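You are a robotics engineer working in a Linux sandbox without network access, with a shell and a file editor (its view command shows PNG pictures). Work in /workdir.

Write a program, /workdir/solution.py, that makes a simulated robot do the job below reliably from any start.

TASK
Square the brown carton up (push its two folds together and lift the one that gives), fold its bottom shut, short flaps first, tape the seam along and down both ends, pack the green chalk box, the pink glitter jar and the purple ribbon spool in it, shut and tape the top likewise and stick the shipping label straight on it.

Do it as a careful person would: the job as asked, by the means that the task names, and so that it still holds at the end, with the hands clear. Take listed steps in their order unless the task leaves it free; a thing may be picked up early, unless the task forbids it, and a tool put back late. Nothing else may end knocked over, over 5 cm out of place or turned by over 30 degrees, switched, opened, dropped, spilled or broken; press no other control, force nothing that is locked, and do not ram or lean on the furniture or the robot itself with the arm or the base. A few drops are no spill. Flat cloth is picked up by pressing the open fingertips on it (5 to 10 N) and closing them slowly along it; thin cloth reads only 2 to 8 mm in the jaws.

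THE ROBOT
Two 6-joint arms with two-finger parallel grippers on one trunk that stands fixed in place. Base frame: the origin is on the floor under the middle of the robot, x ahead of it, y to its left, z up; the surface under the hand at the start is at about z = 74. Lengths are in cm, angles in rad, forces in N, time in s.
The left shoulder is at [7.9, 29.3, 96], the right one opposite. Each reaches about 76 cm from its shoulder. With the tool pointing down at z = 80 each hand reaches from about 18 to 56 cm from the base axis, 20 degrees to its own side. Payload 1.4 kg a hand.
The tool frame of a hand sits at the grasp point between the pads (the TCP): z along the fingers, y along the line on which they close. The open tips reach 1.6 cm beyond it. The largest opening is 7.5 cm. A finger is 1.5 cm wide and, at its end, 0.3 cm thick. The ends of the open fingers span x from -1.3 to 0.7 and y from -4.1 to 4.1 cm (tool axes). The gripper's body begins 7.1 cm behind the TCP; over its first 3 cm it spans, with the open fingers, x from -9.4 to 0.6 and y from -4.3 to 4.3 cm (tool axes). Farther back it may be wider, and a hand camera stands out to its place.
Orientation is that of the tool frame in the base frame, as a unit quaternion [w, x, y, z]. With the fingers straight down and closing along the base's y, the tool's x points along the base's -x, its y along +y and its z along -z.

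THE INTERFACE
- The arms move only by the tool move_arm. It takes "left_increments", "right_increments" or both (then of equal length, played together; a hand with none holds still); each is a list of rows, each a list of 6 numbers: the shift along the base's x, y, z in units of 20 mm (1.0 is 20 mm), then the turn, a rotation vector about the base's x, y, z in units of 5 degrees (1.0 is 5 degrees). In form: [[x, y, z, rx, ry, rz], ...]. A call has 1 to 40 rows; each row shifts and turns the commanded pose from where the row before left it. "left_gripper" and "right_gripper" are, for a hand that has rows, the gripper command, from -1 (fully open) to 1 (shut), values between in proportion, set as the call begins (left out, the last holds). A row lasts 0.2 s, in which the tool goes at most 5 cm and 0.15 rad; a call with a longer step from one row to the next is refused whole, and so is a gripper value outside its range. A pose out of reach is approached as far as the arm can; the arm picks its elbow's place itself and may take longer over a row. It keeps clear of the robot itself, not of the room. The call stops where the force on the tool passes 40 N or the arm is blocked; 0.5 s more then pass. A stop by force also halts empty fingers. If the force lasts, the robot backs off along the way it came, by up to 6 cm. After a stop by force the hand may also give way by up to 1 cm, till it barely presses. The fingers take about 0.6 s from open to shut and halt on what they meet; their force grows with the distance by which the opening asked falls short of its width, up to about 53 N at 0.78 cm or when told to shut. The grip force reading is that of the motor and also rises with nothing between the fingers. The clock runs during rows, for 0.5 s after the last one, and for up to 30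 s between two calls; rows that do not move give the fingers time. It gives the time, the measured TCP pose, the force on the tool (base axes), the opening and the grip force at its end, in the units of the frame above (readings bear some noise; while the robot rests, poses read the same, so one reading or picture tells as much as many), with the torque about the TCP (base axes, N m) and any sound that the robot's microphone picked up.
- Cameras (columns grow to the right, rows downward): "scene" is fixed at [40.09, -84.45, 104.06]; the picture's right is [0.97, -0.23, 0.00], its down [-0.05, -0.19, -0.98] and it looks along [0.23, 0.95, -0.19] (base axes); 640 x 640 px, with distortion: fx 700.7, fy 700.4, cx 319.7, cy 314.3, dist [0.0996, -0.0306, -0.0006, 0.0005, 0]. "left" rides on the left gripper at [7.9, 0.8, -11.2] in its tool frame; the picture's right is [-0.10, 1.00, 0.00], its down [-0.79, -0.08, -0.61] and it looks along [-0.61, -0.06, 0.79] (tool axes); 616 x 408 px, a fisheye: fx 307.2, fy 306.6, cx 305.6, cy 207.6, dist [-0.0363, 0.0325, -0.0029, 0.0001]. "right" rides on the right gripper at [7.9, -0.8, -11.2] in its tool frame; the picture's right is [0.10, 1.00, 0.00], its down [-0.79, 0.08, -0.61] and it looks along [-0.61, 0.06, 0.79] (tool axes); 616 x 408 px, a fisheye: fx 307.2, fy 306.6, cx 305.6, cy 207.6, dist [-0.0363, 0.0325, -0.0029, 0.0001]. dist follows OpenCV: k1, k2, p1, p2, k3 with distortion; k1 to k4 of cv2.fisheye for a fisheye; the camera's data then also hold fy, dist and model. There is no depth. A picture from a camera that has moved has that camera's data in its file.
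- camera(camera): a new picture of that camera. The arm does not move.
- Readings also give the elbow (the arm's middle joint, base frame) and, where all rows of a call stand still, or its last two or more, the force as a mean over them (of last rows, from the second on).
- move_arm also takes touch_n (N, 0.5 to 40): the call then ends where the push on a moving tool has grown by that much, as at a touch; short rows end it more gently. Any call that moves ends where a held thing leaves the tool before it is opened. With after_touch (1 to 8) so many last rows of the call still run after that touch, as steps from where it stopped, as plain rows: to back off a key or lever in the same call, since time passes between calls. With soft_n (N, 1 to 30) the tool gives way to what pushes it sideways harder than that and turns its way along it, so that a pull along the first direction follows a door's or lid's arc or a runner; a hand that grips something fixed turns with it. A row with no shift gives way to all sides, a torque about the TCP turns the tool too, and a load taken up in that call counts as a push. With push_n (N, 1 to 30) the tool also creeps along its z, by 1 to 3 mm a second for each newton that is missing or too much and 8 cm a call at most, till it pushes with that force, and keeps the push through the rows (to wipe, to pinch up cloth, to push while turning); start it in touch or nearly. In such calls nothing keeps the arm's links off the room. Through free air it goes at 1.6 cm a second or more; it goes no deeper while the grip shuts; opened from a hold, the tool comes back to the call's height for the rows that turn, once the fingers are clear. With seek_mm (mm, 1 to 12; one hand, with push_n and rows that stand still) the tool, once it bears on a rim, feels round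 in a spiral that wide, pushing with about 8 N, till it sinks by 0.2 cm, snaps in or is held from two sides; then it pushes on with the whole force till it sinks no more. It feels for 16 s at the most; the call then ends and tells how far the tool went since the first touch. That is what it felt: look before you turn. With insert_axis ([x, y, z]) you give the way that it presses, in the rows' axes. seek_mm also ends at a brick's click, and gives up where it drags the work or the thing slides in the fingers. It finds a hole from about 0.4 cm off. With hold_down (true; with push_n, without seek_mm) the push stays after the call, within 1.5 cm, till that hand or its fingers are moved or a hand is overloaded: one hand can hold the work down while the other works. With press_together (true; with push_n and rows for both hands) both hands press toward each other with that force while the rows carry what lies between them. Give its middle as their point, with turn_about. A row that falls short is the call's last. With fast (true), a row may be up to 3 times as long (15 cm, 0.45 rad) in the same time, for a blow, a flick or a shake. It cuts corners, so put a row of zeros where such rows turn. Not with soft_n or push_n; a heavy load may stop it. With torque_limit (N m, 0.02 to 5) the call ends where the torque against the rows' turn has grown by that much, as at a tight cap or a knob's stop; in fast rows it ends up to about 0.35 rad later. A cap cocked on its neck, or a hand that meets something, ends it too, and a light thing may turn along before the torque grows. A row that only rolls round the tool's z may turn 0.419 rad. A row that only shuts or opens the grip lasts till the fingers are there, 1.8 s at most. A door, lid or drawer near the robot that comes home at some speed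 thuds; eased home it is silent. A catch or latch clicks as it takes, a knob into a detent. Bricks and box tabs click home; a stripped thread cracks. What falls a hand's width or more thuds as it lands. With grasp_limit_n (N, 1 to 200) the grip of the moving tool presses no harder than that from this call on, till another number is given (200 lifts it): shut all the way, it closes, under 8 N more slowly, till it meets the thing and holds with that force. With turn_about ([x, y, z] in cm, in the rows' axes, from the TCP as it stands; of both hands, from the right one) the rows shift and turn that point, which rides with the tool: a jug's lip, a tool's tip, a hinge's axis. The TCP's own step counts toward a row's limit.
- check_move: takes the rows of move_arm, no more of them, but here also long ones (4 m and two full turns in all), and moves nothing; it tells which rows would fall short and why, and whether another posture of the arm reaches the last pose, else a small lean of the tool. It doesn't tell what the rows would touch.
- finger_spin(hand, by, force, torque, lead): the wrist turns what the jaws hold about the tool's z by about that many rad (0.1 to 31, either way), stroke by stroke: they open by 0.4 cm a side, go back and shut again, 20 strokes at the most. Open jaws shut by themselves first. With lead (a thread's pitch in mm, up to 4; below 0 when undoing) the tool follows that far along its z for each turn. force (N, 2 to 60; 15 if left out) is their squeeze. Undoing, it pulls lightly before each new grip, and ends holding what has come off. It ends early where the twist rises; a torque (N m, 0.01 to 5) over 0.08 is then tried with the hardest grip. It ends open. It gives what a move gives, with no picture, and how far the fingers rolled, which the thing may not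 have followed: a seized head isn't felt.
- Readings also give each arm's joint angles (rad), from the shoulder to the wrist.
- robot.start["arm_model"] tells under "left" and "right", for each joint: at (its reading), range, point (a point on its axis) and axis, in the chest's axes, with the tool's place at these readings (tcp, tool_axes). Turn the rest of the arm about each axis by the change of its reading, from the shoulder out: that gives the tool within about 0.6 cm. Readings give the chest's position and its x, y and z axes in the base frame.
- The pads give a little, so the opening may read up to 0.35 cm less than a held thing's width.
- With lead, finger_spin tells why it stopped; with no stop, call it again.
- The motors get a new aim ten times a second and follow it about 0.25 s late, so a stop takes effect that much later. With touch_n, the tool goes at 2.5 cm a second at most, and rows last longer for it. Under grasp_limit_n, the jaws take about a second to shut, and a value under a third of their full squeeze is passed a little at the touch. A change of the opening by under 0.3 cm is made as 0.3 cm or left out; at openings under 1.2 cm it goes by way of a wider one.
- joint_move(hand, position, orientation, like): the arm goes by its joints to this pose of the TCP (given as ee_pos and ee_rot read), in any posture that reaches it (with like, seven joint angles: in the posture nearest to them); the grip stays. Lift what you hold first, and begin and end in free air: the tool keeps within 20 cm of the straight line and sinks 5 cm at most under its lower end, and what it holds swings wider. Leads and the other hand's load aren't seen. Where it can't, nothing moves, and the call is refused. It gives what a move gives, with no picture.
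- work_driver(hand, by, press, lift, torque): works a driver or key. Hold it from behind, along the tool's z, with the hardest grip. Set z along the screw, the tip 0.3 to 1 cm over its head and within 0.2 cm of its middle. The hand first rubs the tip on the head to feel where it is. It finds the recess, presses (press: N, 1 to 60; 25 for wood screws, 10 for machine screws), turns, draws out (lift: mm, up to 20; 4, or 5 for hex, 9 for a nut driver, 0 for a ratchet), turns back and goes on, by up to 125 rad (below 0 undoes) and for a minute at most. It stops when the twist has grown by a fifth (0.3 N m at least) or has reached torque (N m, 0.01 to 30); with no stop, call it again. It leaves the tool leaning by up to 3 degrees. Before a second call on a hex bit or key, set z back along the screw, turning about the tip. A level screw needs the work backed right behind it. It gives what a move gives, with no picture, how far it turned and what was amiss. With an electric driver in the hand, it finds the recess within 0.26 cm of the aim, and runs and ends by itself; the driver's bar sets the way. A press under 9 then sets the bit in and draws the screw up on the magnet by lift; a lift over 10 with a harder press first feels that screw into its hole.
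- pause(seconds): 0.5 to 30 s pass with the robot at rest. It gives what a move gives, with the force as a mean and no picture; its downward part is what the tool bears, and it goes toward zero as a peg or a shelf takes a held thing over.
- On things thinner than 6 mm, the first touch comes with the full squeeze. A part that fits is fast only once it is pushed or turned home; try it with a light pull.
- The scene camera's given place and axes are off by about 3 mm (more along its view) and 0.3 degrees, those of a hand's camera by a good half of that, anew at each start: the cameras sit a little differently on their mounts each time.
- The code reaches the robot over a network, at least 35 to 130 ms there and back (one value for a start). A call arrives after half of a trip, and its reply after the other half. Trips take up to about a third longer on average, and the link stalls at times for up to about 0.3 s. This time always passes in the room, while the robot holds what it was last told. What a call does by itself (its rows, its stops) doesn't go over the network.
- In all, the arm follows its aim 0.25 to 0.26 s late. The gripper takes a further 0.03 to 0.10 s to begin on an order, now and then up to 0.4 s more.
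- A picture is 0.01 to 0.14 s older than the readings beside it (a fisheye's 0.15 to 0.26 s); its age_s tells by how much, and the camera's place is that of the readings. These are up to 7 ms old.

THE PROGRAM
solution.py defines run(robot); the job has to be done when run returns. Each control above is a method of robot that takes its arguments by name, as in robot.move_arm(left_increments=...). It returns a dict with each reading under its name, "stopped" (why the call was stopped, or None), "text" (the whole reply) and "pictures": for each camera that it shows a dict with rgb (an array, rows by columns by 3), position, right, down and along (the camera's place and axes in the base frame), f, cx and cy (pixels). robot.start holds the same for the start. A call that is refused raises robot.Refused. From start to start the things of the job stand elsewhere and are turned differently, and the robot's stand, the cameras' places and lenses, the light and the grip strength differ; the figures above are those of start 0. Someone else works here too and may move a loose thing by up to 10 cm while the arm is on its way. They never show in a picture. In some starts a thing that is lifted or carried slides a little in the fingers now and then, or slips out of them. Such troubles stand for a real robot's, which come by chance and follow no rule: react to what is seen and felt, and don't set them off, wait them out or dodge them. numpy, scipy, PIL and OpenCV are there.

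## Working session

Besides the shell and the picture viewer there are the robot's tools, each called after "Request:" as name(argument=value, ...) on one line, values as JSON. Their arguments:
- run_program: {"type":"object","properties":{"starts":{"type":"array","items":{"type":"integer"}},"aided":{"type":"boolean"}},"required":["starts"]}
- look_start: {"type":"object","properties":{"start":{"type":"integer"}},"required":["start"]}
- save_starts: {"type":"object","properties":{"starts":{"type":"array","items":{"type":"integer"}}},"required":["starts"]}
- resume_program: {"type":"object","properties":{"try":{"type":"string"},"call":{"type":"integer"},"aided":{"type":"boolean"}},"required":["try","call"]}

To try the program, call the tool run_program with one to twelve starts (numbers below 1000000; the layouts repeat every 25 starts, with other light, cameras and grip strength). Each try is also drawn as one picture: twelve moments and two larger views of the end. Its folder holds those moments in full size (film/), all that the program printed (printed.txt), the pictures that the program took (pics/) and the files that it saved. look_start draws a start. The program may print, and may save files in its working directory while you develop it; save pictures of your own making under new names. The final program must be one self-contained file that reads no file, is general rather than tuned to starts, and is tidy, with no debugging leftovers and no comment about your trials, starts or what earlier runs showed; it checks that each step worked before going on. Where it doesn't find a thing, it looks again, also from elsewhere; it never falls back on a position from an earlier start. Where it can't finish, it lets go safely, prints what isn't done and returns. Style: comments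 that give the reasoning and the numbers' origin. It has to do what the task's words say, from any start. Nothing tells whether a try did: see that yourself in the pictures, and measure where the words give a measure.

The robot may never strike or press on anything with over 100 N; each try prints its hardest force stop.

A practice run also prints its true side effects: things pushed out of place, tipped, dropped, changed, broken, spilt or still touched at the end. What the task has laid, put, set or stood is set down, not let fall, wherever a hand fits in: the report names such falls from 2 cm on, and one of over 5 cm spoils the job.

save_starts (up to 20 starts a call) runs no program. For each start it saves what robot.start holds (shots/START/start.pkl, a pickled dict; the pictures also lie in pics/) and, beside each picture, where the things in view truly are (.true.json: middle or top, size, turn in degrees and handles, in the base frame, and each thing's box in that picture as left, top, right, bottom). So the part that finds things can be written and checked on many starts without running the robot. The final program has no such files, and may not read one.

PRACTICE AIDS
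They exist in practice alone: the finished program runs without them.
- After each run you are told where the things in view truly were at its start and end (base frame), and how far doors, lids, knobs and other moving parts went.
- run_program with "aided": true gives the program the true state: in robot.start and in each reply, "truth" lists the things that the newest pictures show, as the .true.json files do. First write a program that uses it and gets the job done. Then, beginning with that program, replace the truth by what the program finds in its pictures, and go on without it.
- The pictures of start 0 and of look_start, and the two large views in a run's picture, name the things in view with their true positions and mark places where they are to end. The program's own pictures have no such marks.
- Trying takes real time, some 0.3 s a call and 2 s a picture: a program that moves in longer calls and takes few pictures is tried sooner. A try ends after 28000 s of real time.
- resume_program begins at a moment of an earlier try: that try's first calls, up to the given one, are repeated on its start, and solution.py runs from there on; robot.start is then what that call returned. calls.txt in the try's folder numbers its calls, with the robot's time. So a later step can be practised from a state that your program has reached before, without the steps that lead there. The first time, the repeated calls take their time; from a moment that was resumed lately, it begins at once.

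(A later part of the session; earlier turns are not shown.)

View /workdir/view/a.png

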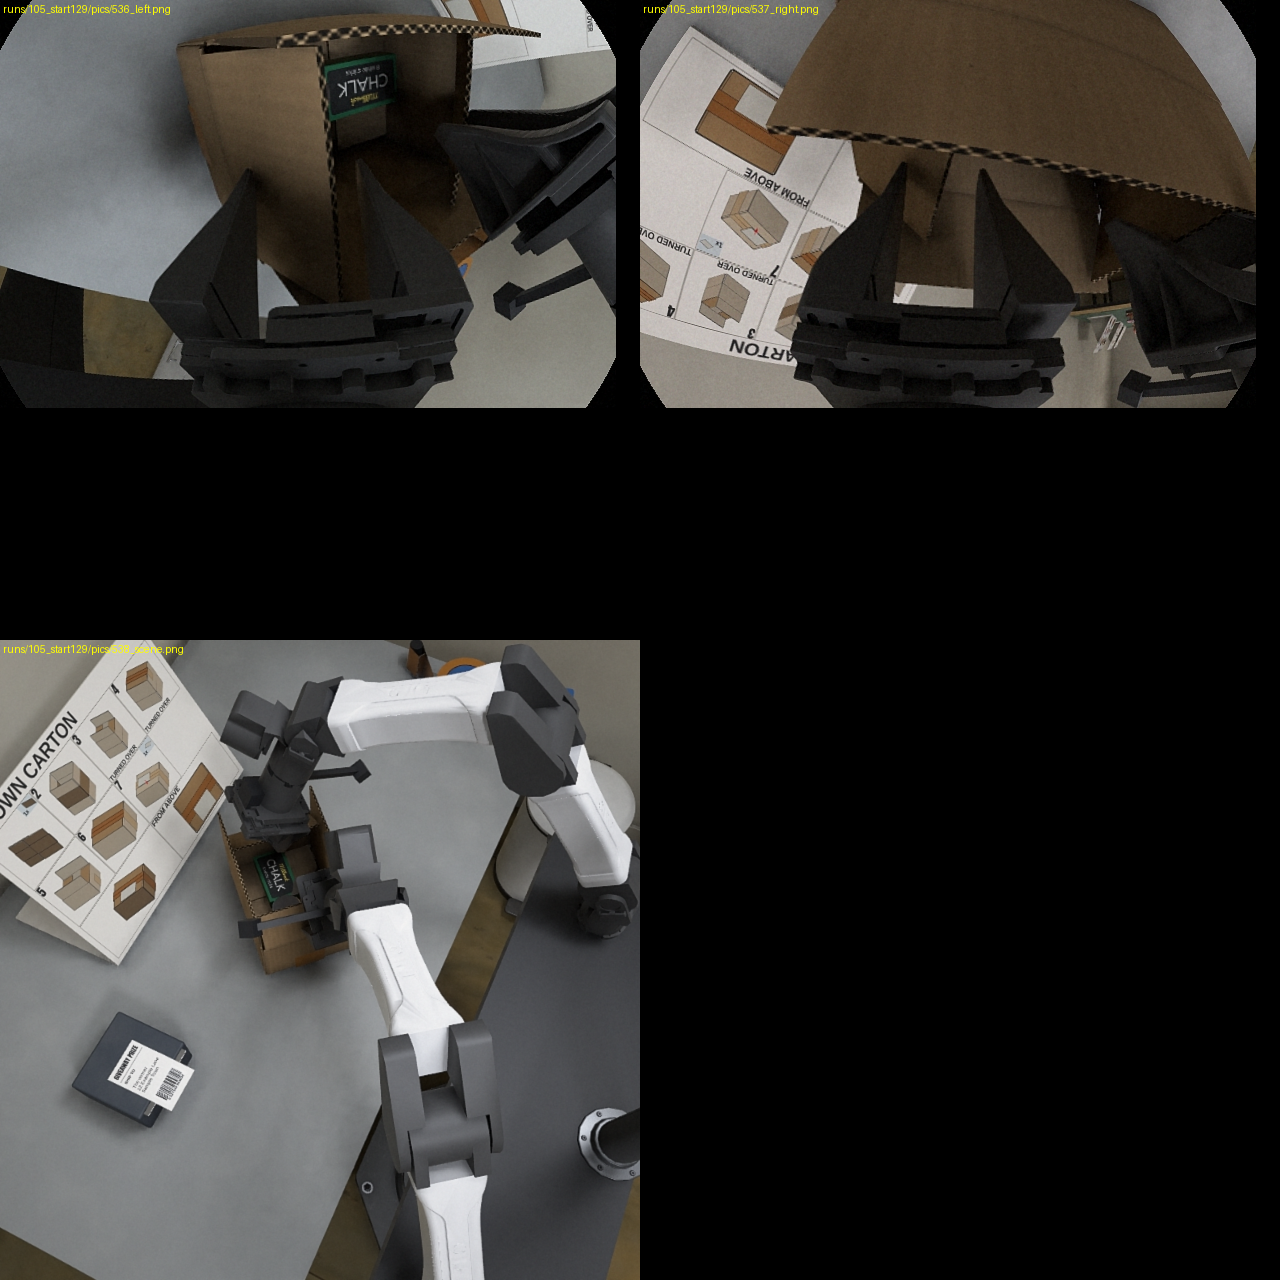

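```bash
cd /workdir && wc -l src/* && cat src/50_flaps.py
```

```text
   135 src/00_head.py
   297 src/10_arm.py
   173 src/15_room.py
   135 src/20_view.py
   126 src/22_fit.py
    92 src/25_shapes.py
   133 src/28_look.py
   129 src/30_calib.py
   116 src/35_carton.py
   161 src/38_square.py
   143 src/40_box.py
   128 src/50_flaps.py
   214 src/60_tape.py
   114 src/70_pack.py
   134 src/75_label.py
   183 src/80_plan.py
   194 src/90_main.py
   139 src/dev.py
  2746 total


# ---------------------------------------------------------------- flaps
# Tool poses are in the carton's lid frame.

OVERBEND = 138  # a crease that is held there for some seconds springs back to about level


def straddle(side, angle):
    """The jaws' opening on a short flap. The left hand leans away from it, so that a flap that lags
    would jam between its fingers unless they are well apart; later they must clear the other hand."""
    return 3.5 if side == "right" else np.interp(angle, (55, 105), (5.0, 3.0))


def short_flap_tool(side, angle):
    """The tool on a short flap at that angle, 5.4 cm from its crease, and the way it pushes. The
    fingers straddle the flap and one pad pushes: on anything slipperier the tube slides askew."""
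    inward = -SIDES[side] * X
    along, normal = inward * sind(angle) + Z * cosd(angle), inward * cosd(angle) - Z * sind(angle)
    point = -10.17 * inward - 0.4 * Z + 5.4 * along - 0.2 * normal
    if side == "right":
        R = aslant(95, np.interp(angle, (0, 60, 90, 150), (33, 25, 25, 22)))
    else:  # it has to lean toward its shoulder, so it rolls to keep its flank off the wall
        R = aslant(0, np.interp(angle, (0, 45, 105, 150), (40, 36, 34, 25))) @ rot(Z, np.interp(angle, (45, 120), (90, 20)))
    return tip_at(point, R, vec(0.2, -straddle(side, angle) / 2, 1.6)), normal


def fold_short(rig, carton):
    """Both hands fold both short flaps at once, so that their pushes on the light carton cancel."""
    lid, first = carton.lid(), dict(zip(("left", "right"), np.clip(carton.flaps[:2] - 8, 0, 80)))

    def angle(side, stage):  # a flap that is partly folded already has less far to go
        return np.interp(stage, (0, OVERBEND), (first[side], OVERBEND))

    def at(side, stage, out=0.0, up=0.0):
        return lid @ (short_flap_tool(side, angle(side, stage))[0] + vec(SIDES[side] * out, 0, up))

    def gaps(stage):
        return {side: straddle(side, angle(side, stage)) for side in SIDES}

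    # The fingers come down wide open, some 3 cm to either side of the flaps' edges.
    for side in SIDES:
        travel(rig, side, eased(rig, side, at(side, 0, 2, 4)), gap=6.0)
    rig.settle(*SIDES, within=0.3)
    confirm(rig, carton)
    rig.play({side: rig.line(side, at(side, 0, 2), speed=0.8) for side in SIDES})
    st(rig, 'astride')  # DEV
    if max(rig.lag(side)[2] for side in SIDES) > 1.0:
        raise Trouble("a finger has landed on a flap")
    rig.play({side: rig.line(side, at(side, 0), speed=0.4) for side in SIDES}, gaps(0))
    now, forces = 0, dict.fromkeys(SIDES, 3.0)
    for goal in (9, 22, 35, 45, 58, 75, 105, OVERBEND):
        normals = {side: lid.R @ short_flap_tool(side, angle(side, goal))[1] for side in SIDES}
        for _ in range(3):
            stages = np.linspace(now, goal, max(3, int((goal - now) / 5)) + 1)[1:]
            rig.play({side: [at(side, stage) for stage in stages] for side in SIDES}, gaps(goal),
                     {side: forces[side] * normals[side] for side in SIDES})
            # A hand that lags pushes harder: the arm yields 1 cm to 1.2 N across the fingers.
            now, behind = goal, {side: -rig.lag(side) @ normals[side] for side in SIDES}
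            for side in SIDES:
                forces[side] = np.clip(forces[side] + np.clip(1.2 * behind[side], -1.5, 2), 1, 8.5 if goal < 100 else 6)
            showbox(rig, f'{goal} behind {f1(behind.values())} F {f1(forces.values())}')  # DEV
            if max(behind.values()) < 0.9:
                break
        if max(behind.values()) > 1.6 + (goal == OVERBEND):  # the last few degrees do not matter
            break  # a flap has caught; the next look shows what is left to do
    else:
        carton.flaps[:2] = 90
        rig.robot.pause(seconds=8)
    back = np.linspace(now - 8, 85 if now == OVERBEND else 0, 7)
    rig.play({side: [at(side, stage) for stage in back] for side in SIDES}, pushes=dict.fromkeys(SIDES, NO_PUSH))
    rig.play({side: rig.line(side, eased(rig, side, rig.aim(side) + (3 * Z - 5 * rig.aim(side).R[:, 2]))) for side in SIDES})


def long_flap_tool(g, angle, back=0.0):
    """The left hand pinching the left upper corner of a long flap (g = 1: the near one)."""
    along = -g * Y * sind(angle) + Z * cosd(angle)
    fingers = -X * cosd(17) - along * sind(17)
    return Pose(vec(9.0, 7.15 * g, 0) + 5.4 * along - back * fingers, axes(fingers, x=-along))


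def crease_long(rig, carton, g):
    """Rolls a long flap in; it springs back to 40 degrees. A pinch turns it by torque alone,
    where a push from the side would slide the light carton away."""
    k = 2 if g > 0 else 3
    lid, first = carton.lid() @ Pose((7.3 * g * sind(carton.shear), 0, 0)), np.clip(carton.flaps[k], -10, 20)

    def through(*angles):
        return {"left": [lid @ long_flap_tool(g, angle) for angle in np.linspace(*angles)]}

    park(rig, "right")
    travel(rig, "left", lid @ long_flap_tool(g, first, 5), gap=5.0)
    confirm(rig, carton)
    rig.go("left", lid @ long_flap_tool(g, first), speed=1.0)
    rig.grip("left", 0)
    st(rig, 'shut', 'left')  # DEV
    rig.play(through(first, first, 2), pushes={"left": -3.8 * Z})
    rig.play(through(first, 76, 20), rest=12)
    showbox(rig)  # DEV
    carton.flaps[k] = 40
    rig.play(through(72, 46, 7), pushes={"left": NO_PUSH})
    rig.grip("left", 3.0)
    rig.go("left", lid @ long_flap_tool(g, 46, 5), speed=1.2)


EDGE = vec(0.5, 0, 1.6)  # the fingertips' straight edge, which touches when the hand leans its way

HOLD = 11.5  # N; the creases yield to about 10, and at 14 the robot takes the arm for blocked


def holding_tool(z, lean):
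    return tip_at(vec(6.5, 0, z), aslant(0, lean + max(0, z - 2)), EDGE)


def hold_shut(rig, carton):
    """Presses both creased long flaps down with the left hand's fingers, one on each."""
    lid = carton.lid()
    # The steeper the hand, the less its soft wrist bends.
    lean = next((lean for lean in range(28, 36, 2) if all(rig.margin("left", lid @ holding_tool(z, lean)) > 0.1 for z in (2, 7.5))), 36)
    travel(rig, "left", lid @ holding_tool(7.5, lean), gap=7.5)
    confirm(rig, carton)
    rig.go("left", lid @ holding_tool(3.5, lean), speed=0.7)
    rig.go("left", lid @ holding_tool(2, lean), speed=0.4, gap=4.0, push=-4 * Z)
    # The fingers now stay as they are: closing, they would drag one flap over the other.
    rig.go("left", lid @ holding_tool(0.2, lean), speed=0.25, push=-HOLD * Z, rest=3)
    st(rig, f'down {lean}', 'left'); showbox(rig)  # DEV
    if (rig.where("left")(EDGE) - lid.p)[2] > 1.6:
        raise Trouble("the long flaps do not go down")
```

```bash
cd /workdir && cat src/90_main.py
```

```text
# ---------------------------------------------------------------- the job
# Each step looks at what is there and does what is still missing, so it can be taken again.

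class Job:
    def __init__(self, rig):
        self.rig, self.carton = rig, None

    def look_round(self):
        survey(self.rig)

    def make_room(self):
        rig = self.rig
        self.works, working = zip(*(choose_work(rig, sealed) for sealed in (False, True)))
        self.packing, packing = choose_packing(rig, self.works)
        self.swept = np.vstack([*working, packing])
        self.squaring, squaring = choose_squaring(rig, self.works[0], self.swept)
        everything = np.vstack([self.swept, squaring, dots(rig.room["flat carton"])])
        # The nearest things first: they may bar the way to the others.
        for name in sorted(ITEMS, key=lambda name: np.hypot(*(rig.things[name].p[:2] - (6, 30)))):
            clear_item(rig, name, everything, self.packing, 2)
        # The gun is turned on the table for the working grip; at once if it is in the way anyhow.
        grip = carry_grip(rig, rig.things["gun"])
        self.stage, _ = choose("lay the gun", gun_places(rig, self.swept, (grip, WORK_GRIP)))
        if to_block(squaring, *rig.room["gun"]) < 1.5:
            both = [option for option in gun_places(rig, everything, (grip, WORK_GRIP)) if option[0] > 0.85]
            grips = [other for other in CARRY_GRIPS if other is grip or min(rig.margin("right", place @ other) for place in (rig.things["gun"], self.stage)) > 0.15]
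            aside, _ = choose("lay the gun aside", both or [option for grip in grips for option in gun_places(rig, everything, [grip])])
            self.stage = aside if both else self.stage
            move_gun(rig, aside)

    def square(self):
        rig = self.rig
        if "flat carton" in rig.room:
            for _ in range(8):
                now = measure_flat(rig)
                if alike(now, self.squaring, 0.8, 3) or alike(now, self.squaring, 2.2, 7) and judge(rig, *squaring_needs(now))[0] > 0.4:
                    break
                drag_flat(rig, self.squaring)
            else:
                raise Trouble("the flat carton does not slide into place")
            self.carton = square_up(rig)
        see_carton(rig, self.carton)

    def stand(self):
        rig, carton = self.rig, self.carton
        if carton.lying:
            # All the way from the work place to the packing place is clear.
            stand_up(rig, carton, [self.works[0].toward(self.packing, t) for t in (0, 0.33, 0.67, 1)])
            see_carton(rig, carton)
        if carton.lying:
            raise Trouble("the carton still lies")

    def bring(self, place, cm, degrees):
        """Carries the open carton to place; each try may leave it a little more off."""
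        for slack in (1, 1, 1.3, 1.6, 2):
            if alike(self.carton.place, place, slack * cm, slack * degrees):
                return
            carry_carton(self.rig, self.carton, place)
            see_carton(self.rig, self.carton)
        raise Trouble("the carton does not come to stand where it should")

    def fold(self):
        rig, carton = self.rig, self.carton
        for _ in range(7):
            if carton.flaps[2:].max() < 20:
                self.bring(self.works[carton.sealed], 1.8, 4)
            if carton.flaps[:2].min() < 60:
                fold_short(rig, carton)
            elif carton.flaps[2:].min() < 25:
                crease_long(rig, carton, -1 if carton.flaps[3] < 25 else 1)
            else:
                return
            see_carton(rig, carton)
        raise Trouble("the flaps do not stay folded")

    def tape(self):
        rig, carton = self.rig, self.carton
        park(rig, "left")
        move_gun(rig, self.stage)
        take_gun(rig, lambda gun: WORK_GRIP)
        tape_seam(rig, carton)
        lay_gun(rig, self.stage)
        views = see_carton(rig, carton)
        dump_views(f'tape{int(carton.sealed)}.pkl', views, carton=carton)  # DEV
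        if carton.flaps[2:].min() < 70:
            raise Trouble("the tape does not hold the flaps")
        check_tape(views, carton)
        carton.flaps[:], carton.taped = 90, True

    def turn_over(self):
        rig, carton = self.rig, self.carton
        halfway = self.works[0] @ Pose(-3 * Y)  # it lies 3 cm beyond the work place, so as to end there
        for _ in range(5):
            if carton.sealed and not carton.lying:
                return
            if carton.lying and not alike(carton.place, halfway, 5, 15):  # both hands cannot get at it there
                self.stand()
            else:
                quarter_turn(rig, carton, self.works[0] if carton.lying else halfway)
                see_carton(rig, carton)
        raise Trouble("the carton does not turn over")

    def pack(self):
        rig, carton = self.rig, self.carton
        for name in ITEMS:
            # A thing that has slipped from the fingers over the carton's opening is in it, too.
            if name in rig.room and (np.abs(carton.place.inv()(rig.things[name].p))[:2] > HALF[:2] - 2).any():
                self.bring(self.packing, 2.5, 8)
                if handiest(rig, "left", name, rig.things[name], MOVING_LEANS)[0] < 0.6:  # the carton bars the way to it
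                    self.bring(self.works[1], 2.5, 8)
                    clear_item(rig, name, self.swept, self.packing, 2)
                    self.bring(self.packing, 2.5, 8)
                clear_item(rig, name, dots(rig.room["carton"]), carton.place, 3)
                pack_item(rig, name, carton)
                see_carton(rig, carton)
            rig.room.pop(name, None)

    def label(self):
        rig, carton = self.rig, self.carton
        if not carton.labelled:
            if not rig.arms["left"].holds:
                take_label(rig)
            lay_label(rig, carton)
        press_label(rig, carton)

    def tidy(self):
        rig = self.rig
        park(rig, "left")
        if "gun" in rig.homes:
            home = dots(block_at("gun", rig.homes["gun"]))
            if any(to_block(home, *block) < 0 for name, block in rig.room.items() if "carton" in name):
                raise Trouble("the carton is in the gun's place")
            move_gun(rig, rig.homes["gun"])
        park(rig, "right")

    def let_go(self):
        """After trouble: frees the hands, puts back what they carry and takes them out of the way."""
        rig = self.rig
        back_off(rig)
        for side, arm in rig.arms.items():
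            name = arm.holds and arm.holds[0]
            if name == "gun" and abs(rig.gap(side) - HANDLE) < 0.4:
                lay_gun(rig, rig.things[name])
            elif name in ITEMS and holding(rig, side, name):
                set_down(rig, side, rig.things[name])
            elif name and name != "label":
                # It has slipped out, and is looked for from under the hand on.
                fallen = rig.where(side) @ arm.holds[1].inv()
                put(rig, name, flat(*numbers_of(fallen)))
                arm.empty()
        for side in SIDES:
            park(rig, side)


STEPS = [("find the things", Job.look_round), ("make room", Job.make_room), ("square the carton", Job.square),
         ("stand it up", Job.stand), ("fold its bottom", Job.fold), ("tape its bottom", Job.tape),
         ("turn it over", Job.turn_over), ("pack it", Job.pack), ("fold its top", Job.fold), ("tape its top", Job.tape),
         ("stick the label on", Job.label), ("put the gun back", Job.tidy)]


def take_step(job, what, step):
    """Tries a step up to four times, letting go and looking at the carton anew after each failure."""
    troubles = Trouble, job.rig.robot.Refused
    for attempt in range(4):
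        try:
            if attempt and job.carton:
                see_carton(job.rig, job.carton)
            step(job)
            step_note(job, what)  # DEV
            return True
        except troubles as trouble:
            print(f"Could not {what}: {trouble}")
            trouble_note(trouble)  # DEV
        for _ in range(3):
            with suppress(*troubles):
                job.let_go()
                break
    return False


def work(job, steps):
    """Takes the steps till one fails; the last, which tidies up, in any case."""
    *steps, last = steps
    while steps and take_step(job, *steps[0]):
        del steps[0]
    if not take_step(job, *last):
        steps.append(last)
    print("Not done: " + ", ".join(what for what, _ in steps) if steps else "The carton is packed, taped and labelled.")


def run(robot):
    work(Job(Rig(robot)), STEPS)
```

```bash
cd /workdir && cat src/00_head.py src/10_arm.py
```

```text
"""Square, tape, pack, seal and label a shipping carton with two soft arms."""
from contextlib import suppress
from copy import copy
from itertools import islice, product

import cv2
import numpy as np
from scipy.ndimage import gaussian_filter, map_coordinates, maximum_filter, uniform_filter
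from scipy.optimize import least_squares, minimize
from scipy.spatial.distance import cdist
from scipy.spatial.transform import Rotation

TABLE = 74.0  # height of the work top, cm
SIDES = {"left": 1, "right": -1}  # the sign of y on each arm's side
OTHER = {"left": "right", "right": "left"}


class Trouble(Exception):
    """A step did not work."""


class NoWay(Trouble):
    """An arm cannot get to a pose from where it is."""


class Halted(Trouble):
    """The robot ended a move early: it met something, or lost what it held."""


# ---------------------------------------------------------------- geometry

def vec(*values):
    return np.array(values, float)


X, Y, Z = np.eye(3)
NO_PUSH = np.zeros(3)
DOWN = np.diag([-1.0, 1.0, -1.0])  # fingers down, closing along the base's y


def unit(v):
    v = np.asarray(v, float)
    return v / np.linalg.norm(v)


def exp(v):
    """Rotation matrix of a rotation vector (rad)."""
    return cv2.Rodrigues(np.asarray(v, float).copy())[0]


def log(R):
    return Rotation.from_matrix(R).as_rotvec()


def rot(axis, degrees):
    return exp(unit(axis) * np.radians(degrees))


def sind(degrees):
    return np.sin(np.radians(degrees))


def cosd(degrees):
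    return np.cos(np.radians(degrees))


def heading(v):
    return np.degrees(np.arctan2(v[1], v[0]))


def wrap(degrees, period=360.0):
    return (degrees + period / 2) % period - period / 2


def axes(z, x=None, y=None):
    """Tool orientation with the fingers along z, and x (or y) as near as can be to the one given."""
    z = unit(z)
    if x is not None:
        x = unit(x - z * (x @ z))
        return np.column_stack([x, np.cross(z, x), z])
    y = unit(y - z * (y @ z))
    return np.column_stack([np.cross(y, z), y, z])


class Pose:
    """A frame: origin p and axes R (columns). a @ b chains frames; a(points) maps points."""

    def __init__(self, p=(0, 0, 0), R=np.eye(3)):
        self.p, self.R = np.array(p, float), np.array(R, float)

    def __matmul__(self, other):
        return Pose(self(other.p), self.R @ other.R)

    def __call__(self, points):
        return np.asarray(points, float) @ self.R.T + self.p

    def __add__(self, shift):
        return Pose(self.p + shift, self.R)

    def inv(self):
        return Pose(-self.R.T @ self.p, self.R.T)

    def turned(self, R, about):
        return Pose(about + R @ (self.p - about), R @ self.R)

    def toward(self, other, t):
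        return Pose(self.p + t * (other.p - self.p), exp(t * log(other.R @ self.R.T)) @ self.R)


TIP = vec(-0.1, 0, 1.6)  # middle of the shut fingertips in the tool frame


def tip_at(point, R, tip=TIP):
    """The tool pose that has its fingertips (or another point of it) at point."""
    return Pose(point - R @ tip, R)


def aslant(bearing, lean):
    """Tool axes with the fingers down and the camera's side toward bearing; the hand leans that
    way by lean degrees."""
    out = rot(Z, bearing) @ X
    return axes(-out * sind(lean) - Z * cosd(lean), x=out)


def flat(x, y, yaw, z=TABLE):
    return Pose((x, y, z), rot(Z, yaw))


def numbers_of(pose):
    """x, y and heading of a level frame."""
    return vec(*pose.p[:2], heading(pose.R[:, 0]))


def alike(a, b, cm, degrees):
    return np.linalg.norm(a.p - b.p) < cm and np.degrees(np.linalg.norm(log(a.R @ b.R.T))) < degrees


# ---------------------------------------------------------------- the arms
# Link lengths and joint ranges are those of robot.start["arm_model"], reduced to
# the six joints that move: turret, shoulder, elbow, wrist pitch, wrist swing, roll.

UPPER, FORE, FORE_BEND = 26.4, np.hypot(24.5, 6.0), np.arctan2(6.0, 24.5)
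WRIST, HAND, HAND_SIDE = 7.4, 16.63, 4.4
LOW = vec(-2.583, -1.536, 0.035, -1.536, 0.035, -2.059)
HIGH = vec(3.019, 2.059, 3.054, 1.536, 3.107, 2.059)
AHEAD = np.array([[0, 0, 1.0], [0, 1, 0], [-1, 0, 0]])  # the tool with a straight wrist
# The servos act as springs (N m/rad: force reading against lag) with dry friction
# (N m: lag at rest times stiffness). Both are fed forward.
STIFFNESS = vec(80, 80, 80, 10, 10, 10)
FRICTION = vec(0.33, 1.05, 0.8, 0.105, 0.095, 0.07)
# Beyond the encoders the links bend (rad per N m) and have a little play (rad).
BENDING = np.radians([0.1, 0.11, 0.06, 0.45, 0.45, 0.45])
PLAY = np.radians([0.16, 0.04, 0.04, 0.03, 0.07, 0.0])
CAMERA = vec(7.9, 0, -11.2)  # about where a hand's camera sits in the tool frame


def inverse(side, pose):
    """Joint angles for a tool pose, and how far (rad) they are from any limit (< 0: no reach)."""
    g, R = SIDES[side], pose.R
    w = pose.p - HAND * R[:, 2] - HAND_SIDE * R[:, 0] - (6, 30 * g, 96)
    turret = np.arctan2(w[1], w[0])
    c, s = np.cos(turret), np.sin(turret)
    M = np.array([[c, s, 0], [-s, c, 0], [0, 0, 1]]) @ R @ AHEAD.T
    swing, roll = np.arcsin(np.clip(M[1, 0], -1, 1)), np.arctan2(-M[1, 2], M[1, 1])
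    pitch = (np.arctan2(-M[2, 0], M[0, 0]) + np.pi / 2) % (2 * np.pi) - np.pi / 2
    r, h = np.hypot(w[0], w[1]) - 2 - WRIST * np.cos(pitch), w[2] + WRIST * np.sin(pitch)
    span = np.hypot(r, h)
    bend = np.arccos(np.clip((span ** 2 - UPPER ** 2 - FORE ** 2) / (2 * UPPER * FORE), -1, 1))
    shoulder = np.arctan2(r, h) - np.arctan2(FORE * np.sin(bend), UPPER + FORE * np.cos(bend))
    elbow = bend + FORE_BEND
    q = vec(-g * turret, shoulder, elbow, pitch + np.pi / 2 - shoulder - elbow,
            np.pi / 2 + g * swing, -g * roll)
    return q, min((q - LOW).min(), (HIGH - q).min(), (UPPER + FORE - span) / 10)


def chain(side, q):
    """The tool pose, and a point on each joint's axis and its direction."""
    g = SIDES[side]
    out, across = vec(np.cos(q[0]), -g * np.sin(q[0]), 0), vec(g * np.sin(q[0]), np.cos(q[0]), 0)
    base = vec(6, 30 * g, 96)
    shoulder = base + 2 * out
    elbow = shoulder + UPPER * (np.sin(q[1]) * out + np.cos(q[1]) * Z)
    lean = q[1] + q[2] - FORE_BEND
    wrist = elbow + FORE * (np.sin(lean) * out + np.cos(lean) * Z)
    lean = q[1] + q[2] + q[3]
    ahead = np.sin(lean) * out + np.cos(lean) * Z
    up = np.cross(ahead, across)
    hub = wrist + WRIST * ahead
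    z = np.sin(q[4]) * ahead - g * np.cos(q[4]) * across
    y0 = np.cross(up, z)
    x, y = -np.cos(q[5]) * up - g * np.sin(q[5]) * y0, np.cos(q[5]) * y0 - g * np.sin(q[5]) * up
    pose = Pose(hub + HAND * z + HAND_SIDE * x, np.column_stack([x, y, z]))
    return (pose, np.array([base, shoulder, elbow, wrist, hub, hub]),
            np.array([-g * Z, across, across, across, g * up, -g * z]))


def forward(side, q):
    return chain(side, q)[0]


def torques(side, q, force, point):
    """Joint torques (N m) of a force (N, base axes) at a point of the tool (tool frame)."""
    pose, points, directions = chain(side, q)
    return (np.cross(pose(point) - points, force) * directions).sum(1) / 100


def own_weight(side, q):
    """Joint torques of the arm's own weight; rough masses, as they only scale BENDING."""
    pose, points, directions = chain(side, q)
    places = [points[1:3].mean(0), points[2:4].mean(0), points[3:5].mean(0), points[4],
              points[4] + 7 * pose.R[:, 2]]
    total = np.zeros(6)
    for carried_by, mass, place in zip((2, 3, 4, 4, 6), (1.4, 1.0, 0.45, 0.35, 0.75), places):
        moment = (np.cross(place - points, -9.81 * mass * Z) * directions).sum(1) / 100
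        total[:carried_by] += moment[:carried_by]
    return total


class Arm:
    """One arm: what it is told, where it is meant to be, and how its readings err."""

    def __init__(self, side):
        self.side = side
        self.error = np.zeros(15)  # joint zeros (rad), hand mount (cm, rad), arm's foot (cm)
        self.told, self.sure = None, True  # the robot's commanded pose, and whether it is known for certain
        self.aim = None  # where the tool is truly meant to be
        self.read = None  # joint readings at the last reply
        self.way = np.zeros(6)  # way in which each joint last went, -1 to 1
        self.trim = np.zeros(6)  # what settling has added to the joint commands
        self.weight, self.weight_at = 0.0, np.zeros(3)  # N, and its place in the tool frame
        self.holds = None  # the name of what the hand carries, and the grip on it
        self.held = np.zeros((0, 4))  # balls (tool frame) round that
        self.push, self.push_at = np.zeros(3), TIP  # force that the tool is to exert

    def empty(self):
        self.holds, self.held, self.weight, self.push_at = None, np.zeros((0, 4)), 0.0, TIP

    def load(self, q, push):
        return (torques(self.side, q, -self.weight * Z, self.weight_at)
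                - torques(self.side, q, push, self.push_at))

    def flex(self, q, push):
        return BENDING * (own_weight(self.side, q) + self.load(q, push)) - PLAY * self.way

    def true_pose(self, q, flex, error=None):
        e = self.error if error is None else error
        return forward(self.side, q + e[:6] + flex) @ Pose(e[6:9], exp(e[9:12])) + e[12:]

    def where(self):
        return self.true_pose(self.read, self.flex(self.read, self.push))

    def joints(self, pose, push=None):
        """The readings at which the tool is truly at pose, and their margin to the limits."""
        e = self.error
        q, margin = inverse(self.side, (pose + -e[12:]) @ Pose(e[6:9], exp(e[9:12])).inv())
        reach = margin if q[2] < FORE_BEND + 0.6 else 1.0
        q = q - e[:6] - self.flex(q, self.push if push is None else push)
        return q, min(reach, (q - LOW).min(), (HIGH - q).min())

    def command(self, q, push):
        """Joint commands that hold the readings q against friction and load."""
        return q + self.trim + (FRICTION * self.way - self.load(q, push)) / STIFFNESS


class Rig:
    """Moves both arms in true coordinates."""

    def __init__(self, robot):
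        self.robot = robot
        self.arms = {side: Arm(side) for side in SIDES}
        self.things = {}  # name -> where each thing was last seen or put
        self.homes = {}  # name -> where a tool was first taken from
        self.room = {}  # name -> the block that it takes up
        self.greys = {}  # camera -> the table's colour in its last picture
        self.scene_error = Pose()  # where the fixed camera is, from where it is said to be
        self.sounds = ""  # all that the microphone has picked up
        self.take(robot.start)
        for side, arm in self.arms.items():
            arm.told, arm.aim = self.reading(side), arm.where()

    def reading(self, side):
        w, x, y, z = self.reply[side + "_ee_rot"]
        return Pose(self.reply[side + "_ee_pos"], Rotation.from_quat([x, y, z, w]).as_matrix())

    def take(self, reply):
        self.reply = reply
        self.sounds += " ".join(str(text) for name, text in reply.items() if "hear" in name)
        for side, arm in self.arms.items():
            arm.read = inverse(side, self.reading(side))[0]

    def where(self, side):
        return self.arms[side].where()

    def aim(self, side):
        return self.arms[side].aim

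    def gap(self, side):
        return self.reply[side + "_finger_gap"]

    def margin(self, side, pose):
        return self.arms[side].joints(pose)[1]

    def play(self, paths, gaps=None, pushes=None, rest=0, **options):
        """Runs paths (side -> a pose for each row). gaps: jaw openings, cm. pushes: forces that
        the tools are to exert by the last row."""
        count = max(len(path) for path in paths.values())
        told = {}
        for side, path in paths.items():
            arm = self.arms[side]
            first, last = arm.push, np.asarray((pushes or {}).get(side, arm.push), float)
            before, told[side] = arm.joints(arm.aim)[0], []
            for k in range(count + rest):
                push = first + (last - first) * min(1, (k + 1) / count)
                q, margin = arm.joints(path[min(k, len(path) - 1)], push)
                arm.sure &= margin > 0
                arm.way = np.clip(arm.way + (q - before) / 0.002, -1, 1)
                before = q
                told[side].append(forward(side, np.clip(arm.command(q, push), LOW + 0.015, HIGH - 0.015)))
            arm.aim, arm.push = path[-1], last
        self.send(told, gaps, **options)

    def send(self, told, gaps=None, **options):
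        rows = {side: [] for side in told}
        for poses in zip(*told.values()):
            steps = {}
            for side, pose in zip(told, poses):
                arm = self.arms[side]
                steps[side] = np.r_[pose.p - arm.told.p, log(pose.R @ arm.told.R.T)]
                arm.told = pose
            # A row may go 5 cm and 0.15 rad at most; longer ones are split.
            parts = max(int(max(np.linalg.norm(s[:3]) / 4.9, np.linalg.norm(s[3:]) / 0.148)) + 1
                        for s in steps.values())
            for side, step in steps.items():
                rows[side] += [(np.r_[step[:3] / 2, np.degrees(step[3:]) / 5] / parts).tolist()] * parts
        for first in range(0, len(rows[side]), 40):
            call = dict(options)
            for side in told:
                call[side + "_increments"] = rows[side][first:first + 40]
                if gaps and gaps.get(side) is not None:
                    call[side + "_gripper"] = float(np.clip(1 - 2 * gaps[side] / 7.5, -1, 1))
            self.take(self.robot.move_arm(**call))
            why = self.reply["stopped"] or " ".join(
                str(text) for name, text in self.reply.items() if "out of reach" in name)
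            if why:
                # The robot has moved its commanded pose back to the tool; after a stop, in both arms.
                for side in SIDES if self.reply["stopped"] else told:
                    arm = self.arms[side]
                    arm.told, arm.trim, arm.way = self.reading(side), np.zeros(6), np.zeros(6)
                    arm.aim, arm.sure = arm.where(), False
                raise Halted(why)

    def line(self, side, *poses, speed=2.0, spin=0.1, start=None):
        """Straight path through poses, at speed cm and spin rad a row."""
        path, a = [], start or self.aim(side)
        for b in poses:
            n = int(np.ceil(max(np.linalg.norm(b.p - a.p) / speed, np.linalg.norm(log(b.R @ a.R.T)) / spin, 1)))
            path += [a.toward(b, k / n) for k in range(1, n + 1)]
            a = b
        return path

    def swing(self, side, pose, speed=3.5, spin=0.13, start=None):
        """Path on which the joints turn evenly: it never leaves their ranges."""
        a, b = inverse(side, start or self.aim(side))[0], inverse(side, pose)[0]
        fine = [forward(side, a + (b - a) * t) for t in np.linspace(0, 1, 9)]
        n = 8 * max(max(np.linalg.norm(v.p - u.p) / speed, np.linalg.norm(log(v.R @ u.R.T)) / spin)
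                    for u, v in zip(fine, fine[1:]))
        n = max(1, int(np.ceil(n)))
        return [forward(side, a + (b - a) * k / n) for k in range(1, n)] + [pose]

    def go(self, side, *poses, speed=2.0, spin=0.1, gap=None, push=None, **options):
        self.play({side: self.line(side, *poses, speed=speed, spin=spin)}, {side: gap},
                         None if push is None else {side: push}, **options)

    def shift(self, side, by, **options):
        self.go(side, self.aim(side) + np.asarray(by, float), **options)

    def grip(self, side, gap, **options):
        """A row that does not move the arm at all lasts till the jaws are there."""
        self.send({side: [self.arms[side].told] * 3}, {side: gap}, **options)

    def lag(self, side, point=TIP):
        """How far a point of the tool is from where it is meant to be."""
        return self.where(side)(point) - self.aim(side)(point)

    def catch_up(self, side):
        """After a stop or at the end of its reach the robot changes its commanded pose and does not say
        to what. In free air that shows as a lag beyond what friction explains, and the record is made good."""
        arm = self.arms[side]
        meant, got = forward(side, arm.joints(arm.aim)[0]), self.reading(side)
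        if not (alike(meant, got, 1.5, 5) if arm.sure else alike(meant, got, 0.5, 2.5)):
            note("  catch up", self.robot.n, side, arm.sure, got.p - meant.p, np.degrees(log(got.R @ meant.R.T)))  # DEV
            arm.told = Pose(arm.told.p + got.p - meant.p, got.R @ meant.R.T @ arm.told.R)
            self.play({side: [arm.aim] * 3})
        arm.sure = True

    def settle(self, *sides, within=0.12, point=TIP, tries=3):
        """In free air: trims the joint commands till the tools are where they are meant to be."""
        for _ in range(tries):
            told = {}
            for side in sides:
                if np.linalg.norm(self.lag(side, point)) > within:
                    arm = self.arms[side]
                    q = arm.joints(arm.aim)[0]
                    miss = q - arm.read
                    way = np.where(np.abs(miss) > 0.0015, np.sign(miss), arm.way)
                    # A joint that must go on is told to go farther; one that must turn back
                    # has its friction fed the other way, and keeps half of what it overshot.
                    arm.trim += np.where(np.abs(miss) > 0.0015, np.where(way * arm.way > 0, 1.0, 0.3), 0) * miss
                    arm.way = way
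                    told[side] = [forward(side, np.clip(arm.command(q, arm.push), LOW + 0.015, HIGH - 0.015))] * 2
            if not told:
                break
            self.send(told)

    def look(self, name):
        """A picture, with a hand camera's place made good by the arm's calibration."""
        picture = self.robot.camera(camera=name)["pictures"][name]
        view = View(picture, self.arms.get(name), self.reading(name) if name in SIDES else None)
        if name not in SIDES:
            view.pose = view.pose @ self.scene_error
        for side, arm in self.arms.items():
            hand = placed(self.where(side), hand_balls(self.gap(side)))
            links, count = arm_balls(side, arm.read, np.zeros((0, 4))), len(FINGER_BALLS)
            view.hide([hand[:count], hand[count:2 * count], hand[2 * count:2 * count + 9]])
            view.hide([np.array([(6, 30 * SIDES[side], z, 5.5) for z in (90, 98)])])  # its turret
            if arm.holds and arm.holds[0] != "label":
                view.hide([placed(self.where(side), arm.held)])
            if side != name:
                view.hide([hand[2 * count:], links[:4], links[3:10], links[9:]])
        view.balance(self.greys.get(name))
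        self.greys[name] = view.grey
        return view
```

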